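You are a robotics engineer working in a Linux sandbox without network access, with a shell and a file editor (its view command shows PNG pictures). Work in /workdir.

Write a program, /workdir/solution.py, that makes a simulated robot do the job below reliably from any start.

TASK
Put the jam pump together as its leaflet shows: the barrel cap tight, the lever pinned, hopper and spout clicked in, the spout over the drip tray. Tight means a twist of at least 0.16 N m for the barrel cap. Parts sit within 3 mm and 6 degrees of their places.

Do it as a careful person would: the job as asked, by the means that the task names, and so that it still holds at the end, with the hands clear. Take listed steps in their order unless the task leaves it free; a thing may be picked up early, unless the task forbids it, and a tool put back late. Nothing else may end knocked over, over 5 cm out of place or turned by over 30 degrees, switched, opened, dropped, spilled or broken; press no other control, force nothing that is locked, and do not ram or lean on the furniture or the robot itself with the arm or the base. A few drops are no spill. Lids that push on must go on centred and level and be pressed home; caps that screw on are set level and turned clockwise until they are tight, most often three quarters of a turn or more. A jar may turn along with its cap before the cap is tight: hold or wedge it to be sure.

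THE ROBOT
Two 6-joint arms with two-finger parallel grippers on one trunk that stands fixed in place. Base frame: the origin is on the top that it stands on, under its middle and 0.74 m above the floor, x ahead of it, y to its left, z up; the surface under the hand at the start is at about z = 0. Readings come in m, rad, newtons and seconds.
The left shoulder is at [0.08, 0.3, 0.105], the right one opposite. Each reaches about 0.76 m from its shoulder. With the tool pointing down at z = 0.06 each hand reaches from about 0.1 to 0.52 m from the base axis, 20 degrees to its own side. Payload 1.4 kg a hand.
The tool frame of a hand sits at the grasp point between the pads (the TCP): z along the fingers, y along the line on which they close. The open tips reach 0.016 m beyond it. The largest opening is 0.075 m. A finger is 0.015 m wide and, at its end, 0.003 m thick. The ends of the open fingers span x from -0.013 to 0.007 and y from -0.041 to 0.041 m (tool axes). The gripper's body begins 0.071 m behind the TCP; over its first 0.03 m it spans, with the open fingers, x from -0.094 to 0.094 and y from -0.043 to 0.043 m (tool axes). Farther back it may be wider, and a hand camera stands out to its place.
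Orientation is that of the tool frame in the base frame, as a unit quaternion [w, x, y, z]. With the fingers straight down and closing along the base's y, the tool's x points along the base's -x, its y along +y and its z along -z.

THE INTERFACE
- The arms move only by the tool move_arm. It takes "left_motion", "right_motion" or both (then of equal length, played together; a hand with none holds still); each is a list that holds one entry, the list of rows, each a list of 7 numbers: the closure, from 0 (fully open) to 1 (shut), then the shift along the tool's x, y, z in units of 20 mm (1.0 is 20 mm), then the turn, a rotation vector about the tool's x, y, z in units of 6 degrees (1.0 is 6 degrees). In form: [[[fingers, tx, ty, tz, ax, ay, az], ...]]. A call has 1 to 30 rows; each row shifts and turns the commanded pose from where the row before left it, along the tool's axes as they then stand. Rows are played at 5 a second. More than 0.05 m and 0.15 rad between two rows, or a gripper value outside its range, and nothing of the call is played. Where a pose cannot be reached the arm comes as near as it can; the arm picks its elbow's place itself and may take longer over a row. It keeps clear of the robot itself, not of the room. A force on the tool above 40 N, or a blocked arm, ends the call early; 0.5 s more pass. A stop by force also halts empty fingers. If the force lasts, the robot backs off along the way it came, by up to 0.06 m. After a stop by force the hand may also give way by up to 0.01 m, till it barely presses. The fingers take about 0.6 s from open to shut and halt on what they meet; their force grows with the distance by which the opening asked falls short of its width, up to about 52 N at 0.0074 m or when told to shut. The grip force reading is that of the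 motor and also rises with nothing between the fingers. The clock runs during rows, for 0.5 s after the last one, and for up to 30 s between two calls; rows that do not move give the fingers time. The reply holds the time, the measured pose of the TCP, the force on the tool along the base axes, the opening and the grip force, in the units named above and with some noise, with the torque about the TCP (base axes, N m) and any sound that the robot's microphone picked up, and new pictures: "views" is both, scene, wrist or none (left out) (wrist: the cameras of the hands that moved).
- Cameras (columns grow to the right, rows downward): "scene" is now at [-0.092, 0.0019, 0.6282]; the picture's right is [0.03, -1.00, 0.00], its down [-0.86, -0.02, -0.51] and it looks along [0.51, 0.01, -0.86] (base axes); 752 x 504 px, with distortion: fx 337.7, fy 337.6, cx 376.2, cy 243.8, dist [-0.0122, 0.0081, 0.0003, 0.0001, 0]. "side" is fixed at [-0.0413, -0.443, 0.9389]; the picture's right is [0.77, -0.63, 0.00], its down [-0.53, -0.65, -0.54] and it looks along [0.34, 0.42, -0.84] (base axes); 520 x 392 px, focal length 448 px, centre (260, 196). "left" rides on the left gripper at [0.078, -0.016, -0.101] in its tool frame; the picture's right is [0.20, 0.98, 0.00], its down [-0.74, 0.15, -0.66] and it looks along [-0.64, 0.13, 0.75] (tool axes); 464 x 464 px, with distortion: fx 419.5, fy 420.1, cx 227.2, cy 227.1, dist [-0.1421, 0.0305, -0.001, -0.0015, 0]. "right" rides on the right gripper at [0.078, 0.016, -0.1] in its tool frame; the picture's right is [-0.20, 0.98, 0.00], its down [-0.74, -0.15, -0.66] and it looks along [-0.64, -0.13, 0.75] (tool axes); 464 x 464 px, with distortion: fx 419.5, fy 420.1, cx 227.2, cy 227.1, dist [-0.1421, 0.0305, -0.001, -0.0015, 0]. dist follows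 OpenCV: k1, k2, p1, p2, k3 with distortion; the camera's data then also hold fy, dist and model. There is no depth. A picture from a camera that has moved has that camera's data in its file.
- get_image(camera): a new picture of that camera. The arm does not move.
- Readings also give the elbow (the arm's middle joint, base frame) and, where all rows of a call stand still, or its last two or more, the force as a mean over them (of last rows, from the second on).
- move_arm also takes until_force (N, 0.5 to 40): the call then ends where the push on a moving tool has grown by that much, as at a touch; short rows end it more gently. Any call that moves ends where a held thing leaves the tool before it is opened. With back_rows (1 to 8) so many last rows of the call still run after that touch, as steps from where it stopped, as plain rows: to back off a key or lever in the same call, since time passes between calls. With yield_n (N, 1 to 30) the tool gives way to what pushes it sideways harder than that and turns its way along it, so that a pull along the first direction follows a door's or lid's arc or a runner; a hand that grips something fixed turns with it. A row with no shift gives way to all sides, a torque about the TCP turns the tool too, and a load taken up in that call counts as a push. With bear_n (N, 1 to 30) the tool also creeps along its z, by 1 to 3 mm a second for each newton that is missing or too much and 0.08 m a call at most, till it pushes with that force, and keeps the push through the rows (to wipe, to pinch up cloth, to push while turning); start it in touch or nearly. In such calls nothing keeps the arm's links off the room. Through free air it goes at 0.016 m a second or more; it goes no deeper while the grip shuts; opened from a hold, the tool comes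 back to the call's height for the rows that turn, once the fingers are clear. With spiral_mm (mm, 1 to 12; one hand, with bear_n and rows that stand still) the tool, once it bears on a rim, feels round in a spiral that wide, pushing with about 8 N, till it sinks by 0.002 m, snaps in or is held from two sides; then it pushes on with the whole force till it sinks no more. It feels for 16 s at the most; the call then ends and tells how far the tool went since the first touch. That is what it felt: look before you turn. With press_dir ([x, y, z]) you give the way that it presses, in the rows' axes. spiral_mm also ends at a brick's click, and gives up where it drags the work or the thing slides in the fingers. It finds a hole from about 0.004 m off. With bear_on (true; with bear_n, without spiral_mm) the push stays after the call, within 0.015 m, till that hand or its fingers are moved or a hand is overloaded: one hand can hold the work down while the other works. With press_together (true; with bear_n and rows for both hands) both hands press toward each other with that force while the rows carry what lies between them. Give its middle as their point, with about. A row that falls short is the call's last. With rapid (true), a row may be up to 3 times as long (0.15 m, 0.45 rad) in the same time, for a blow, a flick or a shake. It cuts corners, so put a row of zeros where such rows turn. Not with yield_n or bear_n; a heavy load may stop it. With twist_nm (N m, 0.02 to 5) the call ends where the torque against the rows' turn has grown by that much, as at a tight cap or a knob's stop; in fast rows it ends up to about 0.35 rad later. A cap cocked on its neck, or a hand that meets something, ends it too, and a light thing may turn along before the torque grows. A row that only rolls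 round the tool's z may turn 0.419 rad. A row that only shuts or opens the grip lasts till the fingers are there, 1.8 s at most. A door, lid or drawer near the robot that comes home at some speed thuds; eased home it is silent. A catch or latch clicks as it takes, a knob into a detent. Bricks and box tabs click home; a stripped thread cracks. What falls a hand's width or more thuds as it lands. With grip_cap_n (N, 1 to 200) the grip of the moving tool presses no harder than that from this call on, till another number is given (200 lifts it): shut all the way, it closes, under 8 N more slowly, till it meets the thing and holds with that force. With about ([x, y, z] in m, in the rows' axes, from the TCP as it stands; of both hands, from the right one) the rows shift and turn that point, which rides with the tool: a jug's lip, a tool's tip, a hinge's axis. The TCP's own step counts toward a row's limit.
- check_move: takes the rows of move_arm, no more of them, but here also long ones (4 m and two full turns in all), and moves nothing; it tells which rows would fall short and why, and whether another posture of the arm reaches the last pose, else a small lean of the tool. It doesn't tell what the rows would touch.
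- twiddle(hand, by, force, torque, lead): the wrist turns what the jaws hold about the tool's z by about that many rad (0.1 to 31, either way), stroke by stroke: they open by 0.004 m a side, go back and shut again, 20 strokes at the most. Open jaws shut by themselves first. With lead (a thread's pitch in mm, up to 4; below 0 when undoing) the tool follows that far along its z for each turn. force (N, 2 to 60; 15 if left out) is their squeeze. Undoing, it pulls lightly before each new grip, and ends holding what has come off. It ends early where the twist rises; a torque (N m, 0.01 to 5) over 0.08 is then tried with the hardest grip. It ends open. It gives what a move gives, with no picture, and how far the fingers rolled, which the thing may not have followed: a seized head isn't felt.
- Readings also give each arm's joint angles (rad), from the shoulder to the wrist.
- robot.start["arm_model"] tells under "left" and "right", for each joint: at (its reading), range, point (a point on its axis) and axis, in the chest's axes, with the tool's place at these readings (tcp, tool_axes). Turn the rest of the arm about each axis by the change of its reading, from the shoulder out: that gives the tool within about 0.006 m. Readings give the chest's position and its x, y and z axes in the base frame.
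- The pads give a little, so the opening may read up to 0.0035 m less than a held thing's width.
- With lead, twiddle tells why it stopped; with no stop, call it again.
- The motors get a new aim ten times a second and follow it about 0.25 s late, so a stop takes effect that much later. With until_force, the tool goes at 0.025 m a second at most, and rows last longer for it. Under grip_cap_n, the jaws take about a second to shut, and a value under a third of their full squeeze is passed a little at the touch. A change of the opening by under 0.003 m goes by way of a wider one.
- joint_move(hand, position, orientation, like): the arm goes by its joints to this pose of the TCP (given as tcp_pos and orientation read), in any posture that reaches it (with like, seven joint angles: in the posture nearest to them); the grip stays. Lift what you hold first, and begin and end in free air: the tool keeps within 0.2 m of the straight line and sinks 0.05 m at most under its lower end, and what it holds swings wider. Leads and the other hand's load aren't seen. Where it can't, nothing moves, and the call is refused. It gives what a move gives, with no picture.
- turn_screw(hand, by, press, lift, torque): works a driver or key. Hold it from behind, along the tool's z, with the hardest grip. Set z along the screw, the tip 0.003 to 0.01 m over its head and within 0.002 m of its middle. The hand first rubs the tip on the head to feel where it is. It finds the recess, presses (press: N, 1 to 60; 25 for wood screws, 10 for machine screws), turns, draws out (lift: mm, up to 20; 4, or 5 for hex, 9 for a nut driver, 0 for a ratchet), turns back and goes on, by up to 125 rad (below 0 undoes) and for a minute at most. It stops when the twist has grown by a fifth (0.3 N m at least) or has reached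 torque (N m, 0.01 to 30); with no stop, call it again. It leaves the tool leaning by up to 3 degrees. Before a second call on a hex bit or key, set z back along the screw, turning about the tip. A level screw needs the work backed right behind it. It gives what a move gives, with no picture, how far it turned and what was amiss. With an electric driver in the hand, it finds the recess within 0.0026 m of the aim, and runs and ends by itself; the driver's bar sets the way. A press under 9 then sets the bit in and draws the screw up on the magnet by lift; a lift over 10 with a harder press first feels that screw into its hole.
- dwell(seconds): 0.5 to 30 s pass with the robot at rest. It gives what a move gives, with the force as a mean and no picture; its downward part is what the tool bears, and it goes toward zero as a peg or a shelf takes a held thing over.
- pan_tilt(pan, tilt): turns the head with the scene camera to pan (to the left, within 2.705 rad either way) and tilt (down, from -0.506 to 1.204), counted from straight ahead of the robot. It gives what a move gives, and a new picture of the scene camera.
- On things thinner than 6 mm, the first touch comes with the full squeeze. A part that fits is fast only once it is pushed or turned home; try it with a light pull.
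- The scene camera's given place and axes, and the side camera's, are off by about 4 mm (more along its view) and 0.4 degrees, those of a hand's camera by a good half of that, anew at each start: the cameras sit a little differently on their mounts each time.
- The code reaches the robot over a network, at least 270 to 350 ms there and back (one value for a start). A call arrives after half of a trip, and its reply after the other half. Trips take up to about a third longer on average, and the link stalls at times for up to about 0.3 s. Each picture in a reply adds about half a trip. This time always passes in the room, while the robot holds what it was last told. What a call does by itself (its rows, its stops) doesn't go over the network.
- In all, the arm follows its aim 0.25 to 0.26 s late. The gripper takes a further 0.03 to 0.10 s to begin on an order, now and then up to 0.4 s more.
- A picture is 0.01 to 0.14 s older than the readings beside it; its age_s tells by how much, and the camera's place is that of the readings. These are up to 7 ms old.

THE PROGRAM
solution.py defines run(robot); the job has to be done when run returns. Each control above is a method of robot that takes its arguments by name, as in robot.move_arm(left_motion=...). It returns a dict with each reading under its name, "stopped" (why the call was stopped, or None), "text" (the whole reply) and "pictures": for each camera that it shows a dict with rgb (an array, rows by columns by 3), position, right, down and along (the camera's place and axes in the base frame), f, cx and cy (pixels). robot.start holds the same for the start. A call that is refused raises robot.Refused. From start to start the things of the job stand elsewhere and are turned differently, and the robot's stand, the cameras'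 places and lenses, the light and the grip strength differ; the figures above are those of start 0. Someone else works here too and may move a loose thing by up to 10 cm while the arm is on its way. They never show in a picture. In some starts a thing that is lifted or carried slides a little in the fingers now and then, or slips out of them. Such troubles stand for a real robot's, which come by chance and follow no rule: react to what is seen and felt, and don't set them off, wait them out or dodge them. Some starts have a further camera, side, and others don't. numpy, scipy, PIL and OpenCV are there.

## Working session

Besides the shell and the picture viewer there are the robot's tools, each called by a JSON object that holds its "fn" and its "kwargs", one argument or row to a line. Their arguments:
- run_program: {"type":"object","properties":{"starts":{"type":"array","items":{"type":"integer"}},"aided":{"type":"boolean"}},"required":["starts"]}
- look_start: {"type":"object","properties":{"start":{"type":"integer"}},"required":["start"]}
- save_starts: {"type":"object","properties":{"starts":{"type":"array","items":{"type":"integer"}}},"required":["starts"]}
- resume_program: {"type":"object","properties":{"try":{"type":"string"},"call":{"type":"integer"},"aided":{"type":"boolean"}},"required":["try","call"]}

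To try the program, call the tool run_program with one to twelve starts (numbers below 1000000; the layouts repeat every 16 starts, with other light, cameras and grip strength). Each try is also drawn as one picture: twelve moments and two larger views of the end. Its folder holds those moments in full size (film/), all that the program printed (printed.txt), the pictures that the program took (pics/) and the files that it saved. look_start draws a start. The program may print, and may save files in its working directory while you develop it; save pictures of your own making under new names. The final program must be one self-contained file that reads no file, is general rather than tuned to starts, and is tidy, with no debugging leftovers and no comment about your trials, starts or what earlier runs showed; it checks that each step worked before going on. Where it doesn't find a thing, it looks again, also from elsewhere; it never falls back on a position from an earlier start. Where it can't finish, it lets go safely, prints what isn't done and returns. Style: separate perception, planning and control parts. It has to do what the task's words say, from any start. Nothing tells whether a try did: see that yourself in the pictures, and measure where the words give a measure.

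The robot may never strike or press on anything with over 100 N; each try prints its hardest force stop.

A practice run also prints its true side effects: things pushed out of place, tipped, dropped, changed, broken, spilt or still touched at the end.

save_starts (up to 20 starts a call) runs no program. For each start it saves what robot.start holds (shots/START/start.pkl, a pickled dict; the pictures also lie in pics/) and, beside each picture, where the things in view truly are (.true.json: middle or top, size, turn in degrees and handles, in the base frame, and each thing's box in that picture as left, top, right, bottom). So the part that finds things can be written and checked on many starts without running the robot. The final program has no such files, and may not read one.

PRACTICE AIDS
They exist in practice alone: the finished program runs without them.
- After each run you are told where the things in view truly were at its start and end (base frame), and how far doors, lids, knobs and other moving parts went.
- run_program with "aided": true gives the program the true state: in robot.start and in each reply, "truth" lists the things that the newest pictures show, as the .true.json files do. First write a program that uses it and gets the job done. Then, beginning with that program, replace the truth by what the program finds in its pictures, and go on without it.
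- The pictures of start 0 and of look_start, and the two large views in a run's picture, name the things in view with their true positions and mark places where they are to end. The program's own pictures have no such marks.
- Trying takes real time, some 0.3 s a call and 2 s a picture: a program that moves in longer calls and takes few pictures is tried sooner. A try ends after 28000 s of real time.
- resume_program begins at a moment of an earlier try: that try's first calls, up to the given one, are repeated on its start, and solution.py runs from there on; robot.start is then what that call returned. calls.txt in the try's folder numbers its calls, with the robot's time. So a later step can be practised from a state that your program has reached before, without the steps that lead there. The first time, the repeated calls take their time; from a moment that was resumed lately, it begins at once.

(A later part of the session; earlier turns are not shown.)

```bash
cd /workdir && ls && wc -l src/*.py && cat build.sh mk.sh
```

```text
build.sh
dev
lib.py
mk.sh
pics
runs
shots
solution.py
src
src_014
src_019
src_020
start0
tmp
tools.py
    15 src/00_header.py
   195 src/10_geometry.py
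   177 src/20_shapes.py
   175 src/22_parts.py
    89 src/24_body.py
   198 src/30_edges.py
   149 src/32_belief.py
   141 src/34_tracking.py
   343 src/36_finding.py
   180 src/40_room.py
   158 src/42_steps.py
   307 src/44_planner.py
   264 src/50_arms.py
   615 src/60_job.py
  3006 total
#!/bin/bash
cd /workdir; cat src/[0-9]*.py > lib.py
#!/bin/bash
# dev build; argument: cfg dict
cd /workdir; ./build.sh; cat lib.py dev/hooks.py dev/main1.py > solution.py; echo "${1:-dict()}" > dev/cfg.txt; python -c "import solution"
```

```bash
cd /workdir && awk 'length>120 {print FILENAME": "FNR": "length}' src/*.py | head -50; cat dev/hooks.py | head -120
```

```text
src/22_parts.py: 173: 124
src/24_body.py: 22: 121
src/24_body.py: 55: 123
src/30_edges.py: 175: 121
src/34_tracking.py: 115: 126
src/34_tracking.py: 120: 124
src/36_finding.py: 7: 122
src/36_finding.py: 23: 128
src/36_finding.py: 120: 141
src/36_finding.py: 152: 134
src/36_finding.py: 181: 122
src/36_finding.py: 184: 130
src/36_finding.py: 229: 128
src/36_finding.py: 240: 134
src/36_finding.py: 241: 122
src/36_finding.py: 279: 121
src/36_finding.py: 330: 126
src/36_finding.py: 340: 134
src/40_room.py: 104: 121
src/42_steps.py: 111: 125
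src/42_steps.py: 123: 132
src/42_steps.py: 131: 125
src/42_steps.py: 154: 121
src/44_planner.py: 209: 123
src/44_planner.py: 210: 128
src/44_planner.py: 305: 134
src/60_job.py: 151: 125
src/60_job.py: 226: 125
src/60_job.py: 287: 126
src/60_job.py: 362: 126
src/60_job.py: 385: 125
src/60_job.py: 401: 123
src/60_job.py: 438: 125
src/60_job.py: 455: 125
src/60_job.py: 558: 128

# ---------------------------------------------------------------- dev only
import pickle, os, time, traceback, copy
np.set_printoptions(linewidth=200,suppress=True,precision=1)
NAME={'jam pump base':'base','drip tray':'tray','valve ball':'ball','valve cage':'cage','pump piston':'piston','barrel cap':'cap','pump lever':'lever','hinge pin':'pin','filling spout':'spout','jam hopper':'hopper','hopper lid':'lid'}
def truepose(t):
    n=t['name']; yaw=t['yaw']*DEG; off=0
    if n in('jam pump base','drip tray'): yaw+=np.pi/2
    if n=='pump lever': yaw+=np.pi/2; off=(.0715,0,0)
    if n=='hinge pin': yaw+=np.pi/2; off=(0,-.0055,0)
    if n=='filling spout': yaw+=np.pi/2; off=(.0255,0,0)
    if n=='leaflet': yaw+=np.pi/2; off=(-.0965,0,0)
    return flat_pose(*t['centre'][:2],yaw)@pose(off)
class Rec:
    def __init__(s,robot,n=0): s.robot=robot; s.start=robot.start; s.Refused=robot.Refused; s.n=n; s.f=open('rec.pkl','wb'); pickle.dump((0,'start',{},robot.start),s.f); s.truth={}; s.note(robot.start)
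    def note(s,r):
        for t in r.get('truth') or []: s.truth[NAME.get(t['name'],t['name'])]=t
    def __getattr__(s,k):
        def f(**a):
            if s.n>DEV.get('most',1150): log('GUARD'); raise Halt
            r=getattr(s.robot,k)(**a); s.n+=1; pickle.dump((s.n,k,a,r),s.f); s.f.flush(); s.note(r); DEV['r']=r
            extra=[l for l in r['text'].split('\n') if not l.startswith(('t:','left','right','chest','head','pictures'))]
            if extra or r.get('stopped'): log('   TEXT',' | '.join(extra)[:160])
            return r
        return f
DEV={'log':None,'rec':None,'depth':0}
def log(*a):
    if DEV['log'] is None: DEV['log']=open('log.txt','w')
    print('%4d'%(DEV['rec'].n if DEV['rec'] else 0),*a,file=DEV['log'],flush=True)
def desc(tool,base=np.eye(4)):
    R=base[:3,:3].T@tool[:3,:3]; y=R[:,1]; az=math.atan2(-y[0],y[1]); z=rot(-EZ*az)@R[:,2]
    return '%d/%d%s'%(round(az/DEG),round(math.atan2(z[0],-z[2])/DEG),'' if abs(y[2])<.02 else '/%d'%round(math.asin(y[2])/DEG))
def p6(F): v=log6(F); return '%s %s'%(v[:3]*1000,v[3:]/DEG)
def wrapm(cls,name):
    def deco(g):
        orig=getattr(cls,name); setattr(cls,name,lambda s,*a,**k: g(orig,s,*a,**k))
    return deco
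def centre(b,name):
    lo,hi=SHAPES[name].bounds; return apply(b.where(name),(-.0255,0,.0205) if name=='spout' else (lo+hi)/2)
def relerr(b,name):
    "belief minus truth of the part's middle, less the same for the base, in base axes"
    T=DEV['rec'].truth if DEV['rec'] else {}
    if name not in T or 'base' not in T or 'base' not in b.parents: return ''
    e=centre(b,name)-T[name]['centre']; return 'vs truth %s'%(b.where('base')[:3,:3].T@(e-(name!='base')*(centre(b,'base')-T['base']['centre'])*(1,1,0))*1000)
@wrapm(Tracker,'_accept')
def _(o,s,p,name,f,*a):
    b=s.belief; e,c=b.expect(p.camera,name); r=o(s,p,name,f,*a)
    pickle.dump((DEV['rec'].n if DEV['rec'] else 0,p.camera,name,e,f and f.placed,bool(r)),DEV.setdefault('fitfile',None) or DEV.update(fitfile=open('fits.pkl','wb')) or DEV['fitfile']); DEV['fitfile'].flush()
    log('     fit',p.camera[0],name,'OK ' if r else 'BAD',f and 'sup %.2f n %d sur %.1f d %s'%(f.support,f.count,f.surprise,p6(inv(e)@f.placed)),relerr(b,name))
    return r
@wrapm(Arm,'settle')
def _(o,s,tool,point=np.zeros(3),*a,**k):
    n=DEV['rec'].n; o(s,tool,point,*a,**k); log('    settle %d calls'%(DEV['rec'].n-n),(apply(s.tool,point)-apply(tool,point))*1000,'%.2f deg'%(gap(s.tool,tool)[1]/DEG),'sag',(s.lag.mean[:,0]/DEG*10).round(),'play',(s.lag.mean[:,1]/DEG*10).round())
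@wrapm(Arm,'bear')
def _(o,s,tool,point,force,*a):
    r=o(s,tool,point,force,*a); B=s.belief.where('base'); log('    bear F%.1f'%np.linalg.norm(force),'at',apply(inv(B)@r,point)*1000,'off',B[:3,:3].T@(apply(r,point)-apply(tool,point))*1000,'rot',B[:3,:3].T@r[:3,:3]@rotvec(inv(tool)@r)/DEG,'Fread',B[:3,:3].T@DEV['r'][s.hand+'_contact_force'],'w %.1f'%(s.width*1000),'Tz %.2f'%DEV['r'][s.hand+'_ft_torque'][2]); return r
@wrapm(Arm,'shut')
def _(o,s,f,w):
    r=o(s,f,w); log('    shut w %.1f F %.1f'%(s.width*1000,DEV['r'][s.hand+'_grasp_force']),r); return r
@wrapm(Hands,'route')
def _(o,s,h,g):
    t=time.time(); r=o(s,h,g); log('    route',h,r and len(r),'%.1fs'%(time.time()-t)); return r
@wrapm(Job,'_next_move')
def _(o,s,st):
    t=time.time(); m=o(s,st); log('  MOVE',m.step.name,'%.2f'%m.rating,m.hand,m.hand and (desc(m.tool(s.belief.where(m.step.name))),m.grasp[:3,3]*1000),m.rest is not None and (m.rest[:2,3]*1000,round(yaw_of(m.rest)/DEG)),'' if m.carries else 'PINCH' if m.meeting is None else 'MEET '+p6(m.meeting),'%.1fs'%(time.time()-t)); return m
def terr(name,F):
    T=DEV['rec'].truth if DEV['rec'] else {}
    if name not in T: return ''
    lo,hi=SHAPES[name].bounds; return 'err %.0f tilt %.0f/%s'%(np.linalg.norm(apply(F,(lo+hi)/2)-T[name]['centre'])*1000,tilt_of(F)/DEG,T[name].get('tilt'))+('' if name in ROUND_AXIS else ' yaw %.0f'%(wrap(yaw_of(F)-yaw_of(truepose(T[name])))/DEG))
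@wrapm(Finder,'_convinces')
def _(o,s,seen):
    r=o(s,seen); log('   sight',seen.name,'%.2f'%seen.score,'YES' if r else 'no ','close' if seen.is_close else 'far',terr(seen.name,seen.frame)); return r
@wrapm(Finder,'scan')
def _(o,s,p):
    t=time.time(); o(s,p); log('  scan',p.camera,'missing',s.missing,'%.1fs'%(time.time()-t))
@wrapm(Finder,'focus')
def _(o,s):
    r=o(s); log('  focus',r*1000); return r
@wrapm(Finder,'lose')
def _(o,s,n):
    log('  LOSE',n,DEV['rec'].truth.get(n)); o(s,n)
@wrapm(Finder,'shows_ball')
def _(o,s,p):
    r=o(s,p); log('   ball shows',r); return r
@wrapm(Tracker,'misses')
def _(o,s,p,n):
    f=s.fit(p,n); r=o(s,p,n); log('   misses',n,r,f and 'sup %.2f n %d sur %.1f'%(f.support,f.count,f.surprise)); return r
@wrapm(Scout,'inspect')
def _(o,s,st,*a):
    r=o(s,st,*a); log('  INSPECT',st.name,r,np.array(st.misfit(s.belief.local(st.name)))*(1000,1000,1/DEG),truemis(st)); return r
@wrapm(Scout,'_seating')
def _(o,s,p,st,sl):
    r=o(s,p,st,sl); log('   seating',st.name,r is not None and '%.2f'%r,'slant %.2f'%s._slant(st,s.belief.where(p.camera)[:3,3]),np.array(st.misfit(s.belief.local(st.name)))*(1000,1000,1/DEG),relerr(s.belief,st.name)); return r
def truemis(st):
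    T=DEV['rec'].truth
    if st.name not in T: return ''
    B=truepose(T['base']); lo,hi=SHAPES[st.name].bounds; t=T[st.name]
    return 'TRUE off %s tilt %s'%((apply(inv(B),t['centre'])-apply(st.home,(lo+hi)/2))*1000,t.get('tilt'))+('' if st.name in ROUND_AXIS else ' yaw %.0f'%(wrap(yaw_of(truepose(t))-yaw_of(B))/DEG))
_oldinit=Trouble.__init__
def _tinit(s,*a): _oldinit(s,*a); log('TROUBLE',*a)
Trouble.__init__=_tinit
@wrapm(Hands,'push')
def _(o,s,h,*a):
    n=s.belief.held(h); log('   push',n,desc(s.arms[h].tool,s.belief.where('base')),'in hand',p6(s.belief.local(n)),relerr(s.belief,n)); o(s,h,*a)
@wrapm(Hands,'insert')
def _(o,s,h,st):
    r=o(s,h,st); log('   inserted',st.name,'short %.1f'%(r*1000),DEV['rec'].truth.get(st.name,{}).get('foot_top_z')); return r
@wrapm(Arm,'sweep')
def _(o,s,tools,*a,**k):
    y=s.tool; r=o(s,tools,*a,**k); log('    sweep %d rows %.0f deg'%(len(tools),gap(y,s.tool)[1]/DEG),'F',DEV['r'][s.hand+'_contact_force'],'Tz',s.twist,'z %.1f'%(s.tool[2,3]*1000)); return r
def checkpoint(J,tag):
    L=J.link; lens={h:{k:v for k,v in vars(p).items() if k not in('tone','_edge_maps','rgb')} for h,p in J.scout.lenses.items()}
    pickle.dump((DEV['rec'].n,vars(J.belief),{h:(a.aim,a.closure,a.least_width,vars(a.lag)) for h,a in L.arms.items()},[(sh.bounds,F) for sh,F in J.planner.clutter],
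                 {k:getattr(J.finder,k) for k in('area','cells','chances','upset')},lens,[st.name for st in J.to_do]),open('ck_%s.pkl'%tag,'wb')); log('CHECKPOINT',tag,'cpu %.0f'%time.process_time())
def restore(J,ck):
    vars(J.belief).update(ck[1]); vars(J.finder).update(ck[4]); J.to_do=[STEP[n] for n in ck[6]]
    for h,(aim,cl,lw,lag) in ck[2].items(): a=J.link.arms[h]; a.aim,a.closure,a.least_width=aim,cl,lw; vars(a.lag).update(lag)
    for (lo,hi),F in ck[3]: sh=Shape(); sh.box(*np.c_[lo,hi].ravel()*1000); J.planner.clutter.append((sh,F))
    for h,d in ck[5].items(): p=Picture.__new__(Picture); vars(p).update(d); J.scout.lenses[h]=p
@wrapm(Finder,'scan')
```

```bash
cd /workdir && cat src/00_header.py src/10_geometry.py src/20_shapes.py
```

```text
"""Assembles the jam pump as its leaflet shows."""
import contextlib
import copy
import dataclasses
import functools
import itertools
import math
import re

import cv2
import numpy as np
from scipy import ndimage
from scipy.spatial.distance import cdist
from scipy.spatial.transform import Rotation

# ======================================================================================
# Geometry: rigid transforms and the arms' kinematics
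# ======================================================================================

MM = 1e-3
DEG = math.pi / 180
EX, EY, EZ = np.eye(3)
HANDS = ("left", "right")
SIDE = {"left": -1.0, "right": 1.0}
OTHER = {"left": "right", "right": "left"}


def unit(v):
    return np.asarray(v, float) / np.linalg.norm(v)


def wrap(angle):
    return (angle + math.pi) % (2 * math.pi) - math.pi


def skew(v):
    return np.array([[0, -v[2], v[1]], [v[2], 0, -v[0]], [-v[1], v[0], 0.0]])


def rot(vector):
    return cv2.Rodrigues(np.asarray(vector, float))[0]


def rotvec(matrix):
    return Rotation.from_matrix(matrix[:3, :3]).as_rotvec()


def rot_between(a, b):
    """The smallest rotation that takes direction a to direction b."""
    axis = np.cross(a, b)
    return rot(axis / (np.linalg.norm(axis) + 1e-12) * math.atan2(np.linalg.norm(axis), np.dot(a, b)))


def pose(position=(0, 0, 0), rotation=None):
    out = np.eye(4)
    out[:3, 3] = position
    if rotation is not None:
        out[:3, :3] = rotation
    return out


def flat_pose(x, y, yaw, z=0.0):
    return pose((x, y, z), rot(EZ * yaw))


def turn(axis, angle):
    return pose(rotation=rot(np.asarray(axis, float) * angle))


def inv(frame):
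    return pose(-frame[:3, :3].T @ frame[:3, 3], frame[:3, :3].T)


def apply(frame, points):
    return np.asarray(points, float) @ frame[:3, :3].T + frame[:3, 3]


def yaw_of(frame):
    return math.atan2(frame[1, 0], frame[0, 0])


def tilt_of(frame):
    return math.acos(np.clip(frame[2, 2], -1, 1))


def exp6(delta):
    return pose(delta[:3], rot(delta[3:]))


def log6(frame):
    return np.r_[frame[:3, 3], rotvec(frame)]


def adjoint(frame):
    """Carries a small motion from the frame's own axes to those that the frame is given in."""
    out = np.zeros((6, 6))
    out[:3, :3] = out[3:, 3:] = frame[:3, :3]
    out[:3, 3:] = skew(frame[:3, 3]) @ frame[:3, :3]
    return out


def spread(shift, angle):
    """Covariance of a pose from its standard deviations in mm and degrees."""
    return np.diag(np.r_[np.ones(3) * shift * MM, np.ones(3) * angle * DEG] ** 2)


def blend(a, b, share):
    return pose(a[:3, 3] + share * (b[:3, 3] - a[:3, 3]), a[:3, :3] @ rot(share * rotvec(inv(a) @ b)))


def gap(a, b):
    """Distance and angle between two poses."""
    return np.linalg.norm(a[:3, 3] - b[:3, 3]), np.linalg.norm(rotvec(inv(a) @ b))


def shifted(frame, offset):
    return pose(frame[:3, 3] + offset, frame[:3, :3])


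UPPER_ARM, FOREARM, FOREARM_BEND, WRIST_LINK = 0.264, math.hypot(0.06, 0.245), math.atan2(0.06, 0.245), 0.074
WRIST_TO_TCP = np.array([0.044, 0.0, 0.1663])
JOINT_LOW = np.array([-2.583, -1.536, 0.035, -1.536, -1.536, -2.059])
JOINT_HIGH = np.array([3.019, 2.059, 3.054, 1.536, 1.536, 2.059])


def arm_root(hand):
    return np.array([0.06, -0.3 * SIDE[hand], 0.0])


def _axis_rotations(axis, angles):
    i, j = (axis + 1) % 3, (axis + 2) % 3
    out = np.zeros(np.shape(angles) + (3, 3))
    out[..., axis, axis] = 1
    out[..., i, i] = out[..., j, j] = np.cos(angles)
    out[..., j, i] = np.sin(angles)
    out[..., i, j] = -out[..., j, i]
    return out


def link_frames(hand, q):
    """Frames (..., 7, 4, 4) at the six joints and at the TCP, for joint angles (..., 6)."""
    q, s = np.asarray(q, float), SIDE[hand]
    chain = ((arm_root(hand), 2, s * q[..., 0]), ((0.02, 0, 0.105), 1, q[..., 1]), ((0, 0, UPPER_ARM), 1, q[..., 2]),
             ((-0.06, 0, 0.245), 1, q[..., 3]), ((0, 0, WRIST_LINK), 0, s * q[..., 4]), ((0, 0, 0), 2, s * q[..., 5]),
             (WRIST_TO_TCP, 2, 0 * q[..., 5]))
    out = np.zeros(q.shape[:-1] + (7, 4, 4))
    out[..., 3, 3] = 1
    rotation, position = np.eye(3), np.zeros(3)
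    for k, (offset, axis, angle) in enumerate(chain):
        position = position + rotation @ np.asarray(offset, float)
        rotation = rotation @ _axis_rotations(axis, angle)
        out[..., k, :3, :3], out[..., k, :3, 3] = rotation, position
    return out


def forward(hand, q):
    return link_frames(hand, q)[..., 6, :, :]


def inverse(hand, tool):
    """Joint angles (..., 6) for tool poses (..., 4, 4); NaN where the arm is too short."""
    s, rotation = SIDE[hand], tool[..., :3, :3]
    wrist = tool[..., :3, 3] - rotation @ WRIST_TO_TCP - arm_root(hand)
    swing = np.arctan2(wrist[..., 1], wrist[..., 0])
    m = _axis_rotations(2, -swing) @ rotation
    pitch = (np.arctan2(m[..., 0, 2], m[..., 2, 2]) + 0.5) % (2 * math.pi) - 0.5
    out = np.hypot(wrist[..., 0], wrist[..., 1]) - 0.02 - WRIST_LINK * np.sin(pitch)
    up = wrist[..., 2] - 0.105 - WRIST_LINK * np.cos(pitch)
    cosine = (out ** 2 + up ** 2 - UPPER_ARM ** 2 - FOREARM ** 2) / (2 * UPPER_ARM * FOREARM)
    bend = np.where(np.abs(cosine) <= 1, np.arccos(np.clip(cosine, -1, 1)), np.nan)
    lean = np.arctan2(out, up) - np.arctan2(FOREARM * np.sin(bend), UPPER_ARM + FOREARM * np.cos(bend))
    elbow = bend + FOREARM_BEND
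    return np.stack([s * swing, lean, elbow, pitch - lean - elbow, s * np.arcsin(np.clip(-m[..., 1, 2], -1, 1)),
                     s * np.arctan2(m[..., 1, 0], m[..., 1, 1])], -1)


def joint_margin(q):
    """How far the joints are from their ends, in rad; a nearly straight elbow counts as an end."""
    room = np.minimum(q - JOINT_LOW, JOINT_HIGH - q)
    room[..., 2] = np.minimum(room[..., 2], 0.5 * (q[..., 2] - FOREARM_BEND - 0.15))
    return np.nan_to_num(room.min(-1), nan=-1.0)



STIFFNESS = np.array([80.0, 80.0, 80.0, 10.0, 10.0, 10.0])
LINK_MASSES = ((1, (0, 0, 0.13), 1.5), (2, (-0.05, 0, 0.13), 1.0), (3, (-0.03, 0, 0.04), 0.45),
               (4, (0, 0, 0.01), 0.37), (5, (0, 0, 0.07), 0.7))


def joint_axes(hand, frames):
    s = SIDE[hand]
    return np.stack([sign * frames[..., k, :3, axis]
                     for k, (axis, sign) in enumerate(((2, s), (1, 1), (1, 1), (1, 1), (0, s), (2, s)))], -2)


def arm_jacobian(hand, frames, point):
    """Velocity of a point that rides with the tool, and the tool's rate of turn, for each joint."""
    axes = joint_axes(hand, frames)
    return np.r_[np.cross(axes, point - frames[:6, :3, 3]).T, axes.T]


def gravity_torques(hand, frames):
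    axes, torques = joint_axes(hand, frames), np.zeros(frames.shape[:-3] + (6,))
    for link, centre, mass in LINK_MASSES:
        where = frames[..., link, :3, :3] @ np.array(centre) + frames[..., link, :3, 3]
        lever, axis = where[..., None, :] - frames[..., :link + 1, :3, 3], axes[..., :link + 1, :]
        torques[..., :link + 1] += 9.81 * mass * (axis[..., 1] * lever[..., 0] - axis[..., 0] * lever[..., 1])
    return torques


# ======================================================================================
# Shapes: edges that a camera can see and solids that hide them (written in mm)
# ======================================================================================

class Shape:
    """A rigid thing as sampled edges, round outlines, and the boxes and cylinders that fill it.

    The first `opaque` solids (all, if that is None) block the view. Each solid is also kept as a convex patch with
    the colour that is set when it is added; later patches cover earlier ones.
    """

    def __init__(self, spacing=2.0, colour=None):
        self.spacing = spacing
        self.points, self.tangents = np.zeros((0, 3)), np.zeros((0, 3))
        self.limbs, self.spheres, self.solids, self.patches = [], [], [], []
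        self.opaque, self.colour = None, colour

    def _edge(self, points, tangents):
        self.points = np.r_[self.points, np.asarray(points) * MM]
        self.tangents = np.r_[self.tangents, tangents]

    def _count(self, length):
        return max(2, int(length / self.spacing + 0.37))

    def line(self, a, b, trim=0.0):
        a, b = np.array(a, float), np.array(b, float)
        along = unit(b - a)
        a, b = a + trim * along, b - trim * along
        n = self._count(np.linalg.norm(b - a))
        self._edge(a + np.outer((np.arange(n) + 0.5) / n, b - a), np.tile(along, (n, 1)))

    def rectangle(self, x0, x1, y0, y1, z, trim=0.0):
        corners = [(x0, y0, z), (x1, y0, z), (x1, y1, z), (x0, y1, z)]
        for k in range(4):
            self.line(corners[k - 1], corners[k], trim)

    def circle(self, centre, radius, axis=EZ, arc=(0.0, 2 * math.pi)):
        n = max(4, self._count(radius * (arc[1] - arc[0])))
        angle = arc[0] + (np.arange(n) + 0.5) / n * (arc[1] - arc[0])
        frame = rot_between(EZ, axis)
        outward = np.c_[np.cos(angle), np.sin(angle), 0 * angle] @ frame.T
        self._edge(np.asarray(centre) + radius * outward, np.cross(axis, outward))

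    def limb(self, a, b, radius_a, radius_b=None):
        """The outline of a cylinder or cone from a to b."""
        a, b = np.array(a, float), np.array(b, float)
        radius_b = radius_a if radius_b is None else radius_b
        self.limbs.append((a * MM, b * MM, radius_a * MM, radius_b * MM, self._count(np.linalg.norm(b - a))))

    def sphere(self, centre, radius):
        centre = np.array(centre, float)
        self.spheres.append((centre * MM, radius * MM))
        self.cylinder(centre - 0.7 * radius * EZ, centre + 0.7 * radius * EZ, 0.7 * radius)

    def solid(self, is_round, frame, half):
        angle = np.arange(16) * math.pi / 8
        rim = np.c_[np.cos(angle), np.sin(angle)] if is_round else [(1, 1), (1, -1), (-1, 1), (-1, -1)]
        self.solids.append((is_round, frame, half))
        self.patches.append((self.colour, apply(frame, np.array([(*xy, z) for xy in rim for z in (-1, 1)]) * half)))

    def box(self, x0, x1, y0, y1, z0, z1):
        low, high = np.array([x0, y0, z0]) * MM, np.array([x1, y1, z1]) * MM
        self.solid(False, pose((low + high) / 2), (high - low) / 2)

    def cylinder(self, a, b, radius):
        a, b = np.array(a, float) * MM, np.array(b, float) * MM
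        half = np.array([radius * MM, radius * MM, np.linalg.norm(b - a) / 2])
        self.solid(True, pose((a + b) / 2, rot_between(EZ, unit(b - a))), half)

    def rod(self, a, b, radius):
        self.cylinder(a, b, radius)
        self.limb(a, b, radius)

    def slab(self, x0, x1, y0, y1, z0, z1, radius):
        """A box with rounded edges; its outline depends on where it is seen from."""
        r = radius
        self.box(x0 + r, x1 - r, y0 + r, y1 - r, z0, z1)
        self.box(x0, x1, y0 + r, y1 - r, z0 + r, z1 - r)
        self.box(x0 + r, x1 - r, y0, y1, z0 + r, z1 - r)
        corners = [(x0 + r, y0 + r), (x1 - r, y0 + r), (x1 - r, y1 - r), (x0 + r, y1 - r)]
        for k in range(4):
            self.limb((*corners[k - 1], z1 - r), (*corners[k], z1 - r), r)
            self.limb((*corners[k], z0 + r), (*corners[k], z1 - r), r)

    def rounded_rectangle(self, a, b, radius, z):
        for k, (x, y) in enumerate(((1, 1), (-1, 1), (-1, -1), (1, -1))):
            self.circle((x * (a - radius), y * (b - radius), z), radius, arc=(k * math.pi / 2, (k + 1) * math.pi / 2))
        for sign in (-1, 1):
            self.line((sign * a, radius - b, z), (sign * a, b - radius, z))
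            self.line((radius - a, sign * b, z), (a - radius, sign * b, z))

    def drum(self, x, y, radius, z0, z1, rims=()):
        """An upright cylinder with its outline, and circles given as (radius, height)."""
        self.cylinder((x, y, z0), (x, y, z1), radius)
        self.limb((x, y, z0), (x, y, z1), radius)
        for r, z in rims:
            self.circle((x, y, z), r)

    def _limbs(self):
        """One row for each sample of an outline: start, end, both radii and the share of the way."""
        rows = [np.r_[a, b, ra, rb, (k + 0.5) / n] for a, b, ra, rb, n in self.limbs for k in range(n)]
        return np.array(rows).reshape(-1, 9)

    def _solids(self):
        is_round, frames, halves = (np.array(column) for column in zip(*self.solids))
        return is_round, frames[:, :3, :3], frames[:, None, :3, 3], halves[:, None]

    def cloud(self):
        """Points on the surface, about a centimetre apart."""
        points = np.concatenate([self.edges_from(eye)[0] for eye in (EX, EY, EX + EY, EX - EY)])
        return points[np.unique(np.rint(points / 0.009), axis=0, return_index=True)[1]]

    def bounds(self):
        _, axes, middles, halves = self._solids
        reach = halves @ np.abs(axes).transpose(0, 2, 1)
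        return (middles - reach).min((0, 1)), (middles + reach).max((0, 1))

    def distance(self, points):
        """How far each point is from the nearest solid; negative inside."""
        is_round, axes, middles, halves = self._solids
        local = np.abs((points - middles) @ axes)
        local[is_round, :, 0] = np.hypot(local[is_round, :, 0], local[is_round, :, 1])
        local[is_round, :, 1] = 0
        beyond = local - halves
        inside = np.minimum(np.maximum(np.maximum(beyond[..., 0], beyond[..., 1]), beyond[..., 2]), 0)
        outside = np.maximum(beyond, 0)
        return (np.sqrt(np.einsum("kni,kni->kn", outside, outside)) + inside).min(0)

    def edges_from(self, eye):
        """Edge points and their tangents, with the outlines as they are seen from eye."""
        points, tangents = [self.points], [self.tangents]
        a, b, ra, rb, share = np.split(self._limbs, (3, 6, 7, 8), axis=1)
        length = np.linalg.norm(b - a, axis=1, keepdims=True)
        axis = (b - a) / length
        along = ((eye - a) * axis).sum(1, keepdims=True)
        across = eye - a - axis * along
        reach = np.linalg.norm(across, axis=1, keepdims=True) + 1e-9
        cosine = (ra + (rb - ra) / length * along) / reach
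        seen = np.abs(cosine[:, 0]) < 1
        aside = np.sqrt(np.maximum(1 - cosine ** 2, 0)) * np.cross(axis, across)
        for sign in (-1, 1):
            outward = (cosine * across + sign * aside) / reach
            start, run = a + ra * outward, b - a + (rb - ra) * outward
            points.append((start + share * run)[seen])
            tangents.append((run / np.linalg.norm(run, axis=1, keepdims=True))[seen])
        for centre, radius in self.spheres:
            sight = unit(eye - centre)
            angle = np.arange(32) * math.pi / 16
            outward = np.c_[np.cos(angle), np.sin(angle), 0 * angle] @ rot_between(EZ, sight).T
            lean = radius / np.linalg.norm(eye - centre)
            points.append(centre + radius * (math.sqrt(1 - lean ** 2) * outward + lean * sight))
            tangents.append(np.cross(sight, outward))
        return np.concatenate(points), np.concatenate(tangents)

    def hides(self, points, eye, grow):
        """Which points have one of the solids, grown by that much, between them and the eye."""
        if not self.solids:
            return np.zeros(len(points), bool)
        is_round, axes, middles, halves = (column[:self.opaque] for column in self._solids)
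        start, ray = (points - middles) @ axes, (eye - points) @ axes + 1e-10
        halves = np.maximum(halves + grow, 0.1 * MM)
        first, second = (-halves - start) / ray, (halves - start) / ray
        near, far = np.minimum(first, second), np.maximum(first, second)
        enter = np.maximum(np.maximum(near[..., 0], near[..., 1]), np.maximum(near[..., 2], 0))
        leave = np.minimum(np.minimum(far[..., 0], far[..., 1]), np.minimum(far[..., 2], 1))
        (x, y), (dx, dy) = start[is_round].transpose(2, 0, 1)[:2], ray[is_round].transpose(2, 0, 1)[:2]
        a, b = dx * dx + dy * dy, dx * x + dy * y
        root = np.sqrt(np.maximum(b * b - a * (x * x + y * y - halves[is_round, :, 0] ** 2), 0))
        enter[is_round] = np.maximum(enter[is_round], (-b - root) / a)
        leave[is_round] = np.minimum(leave[is_round], (-b + root) / a)
        return ((enter < leave) & (leave < 1)).any(0)
```

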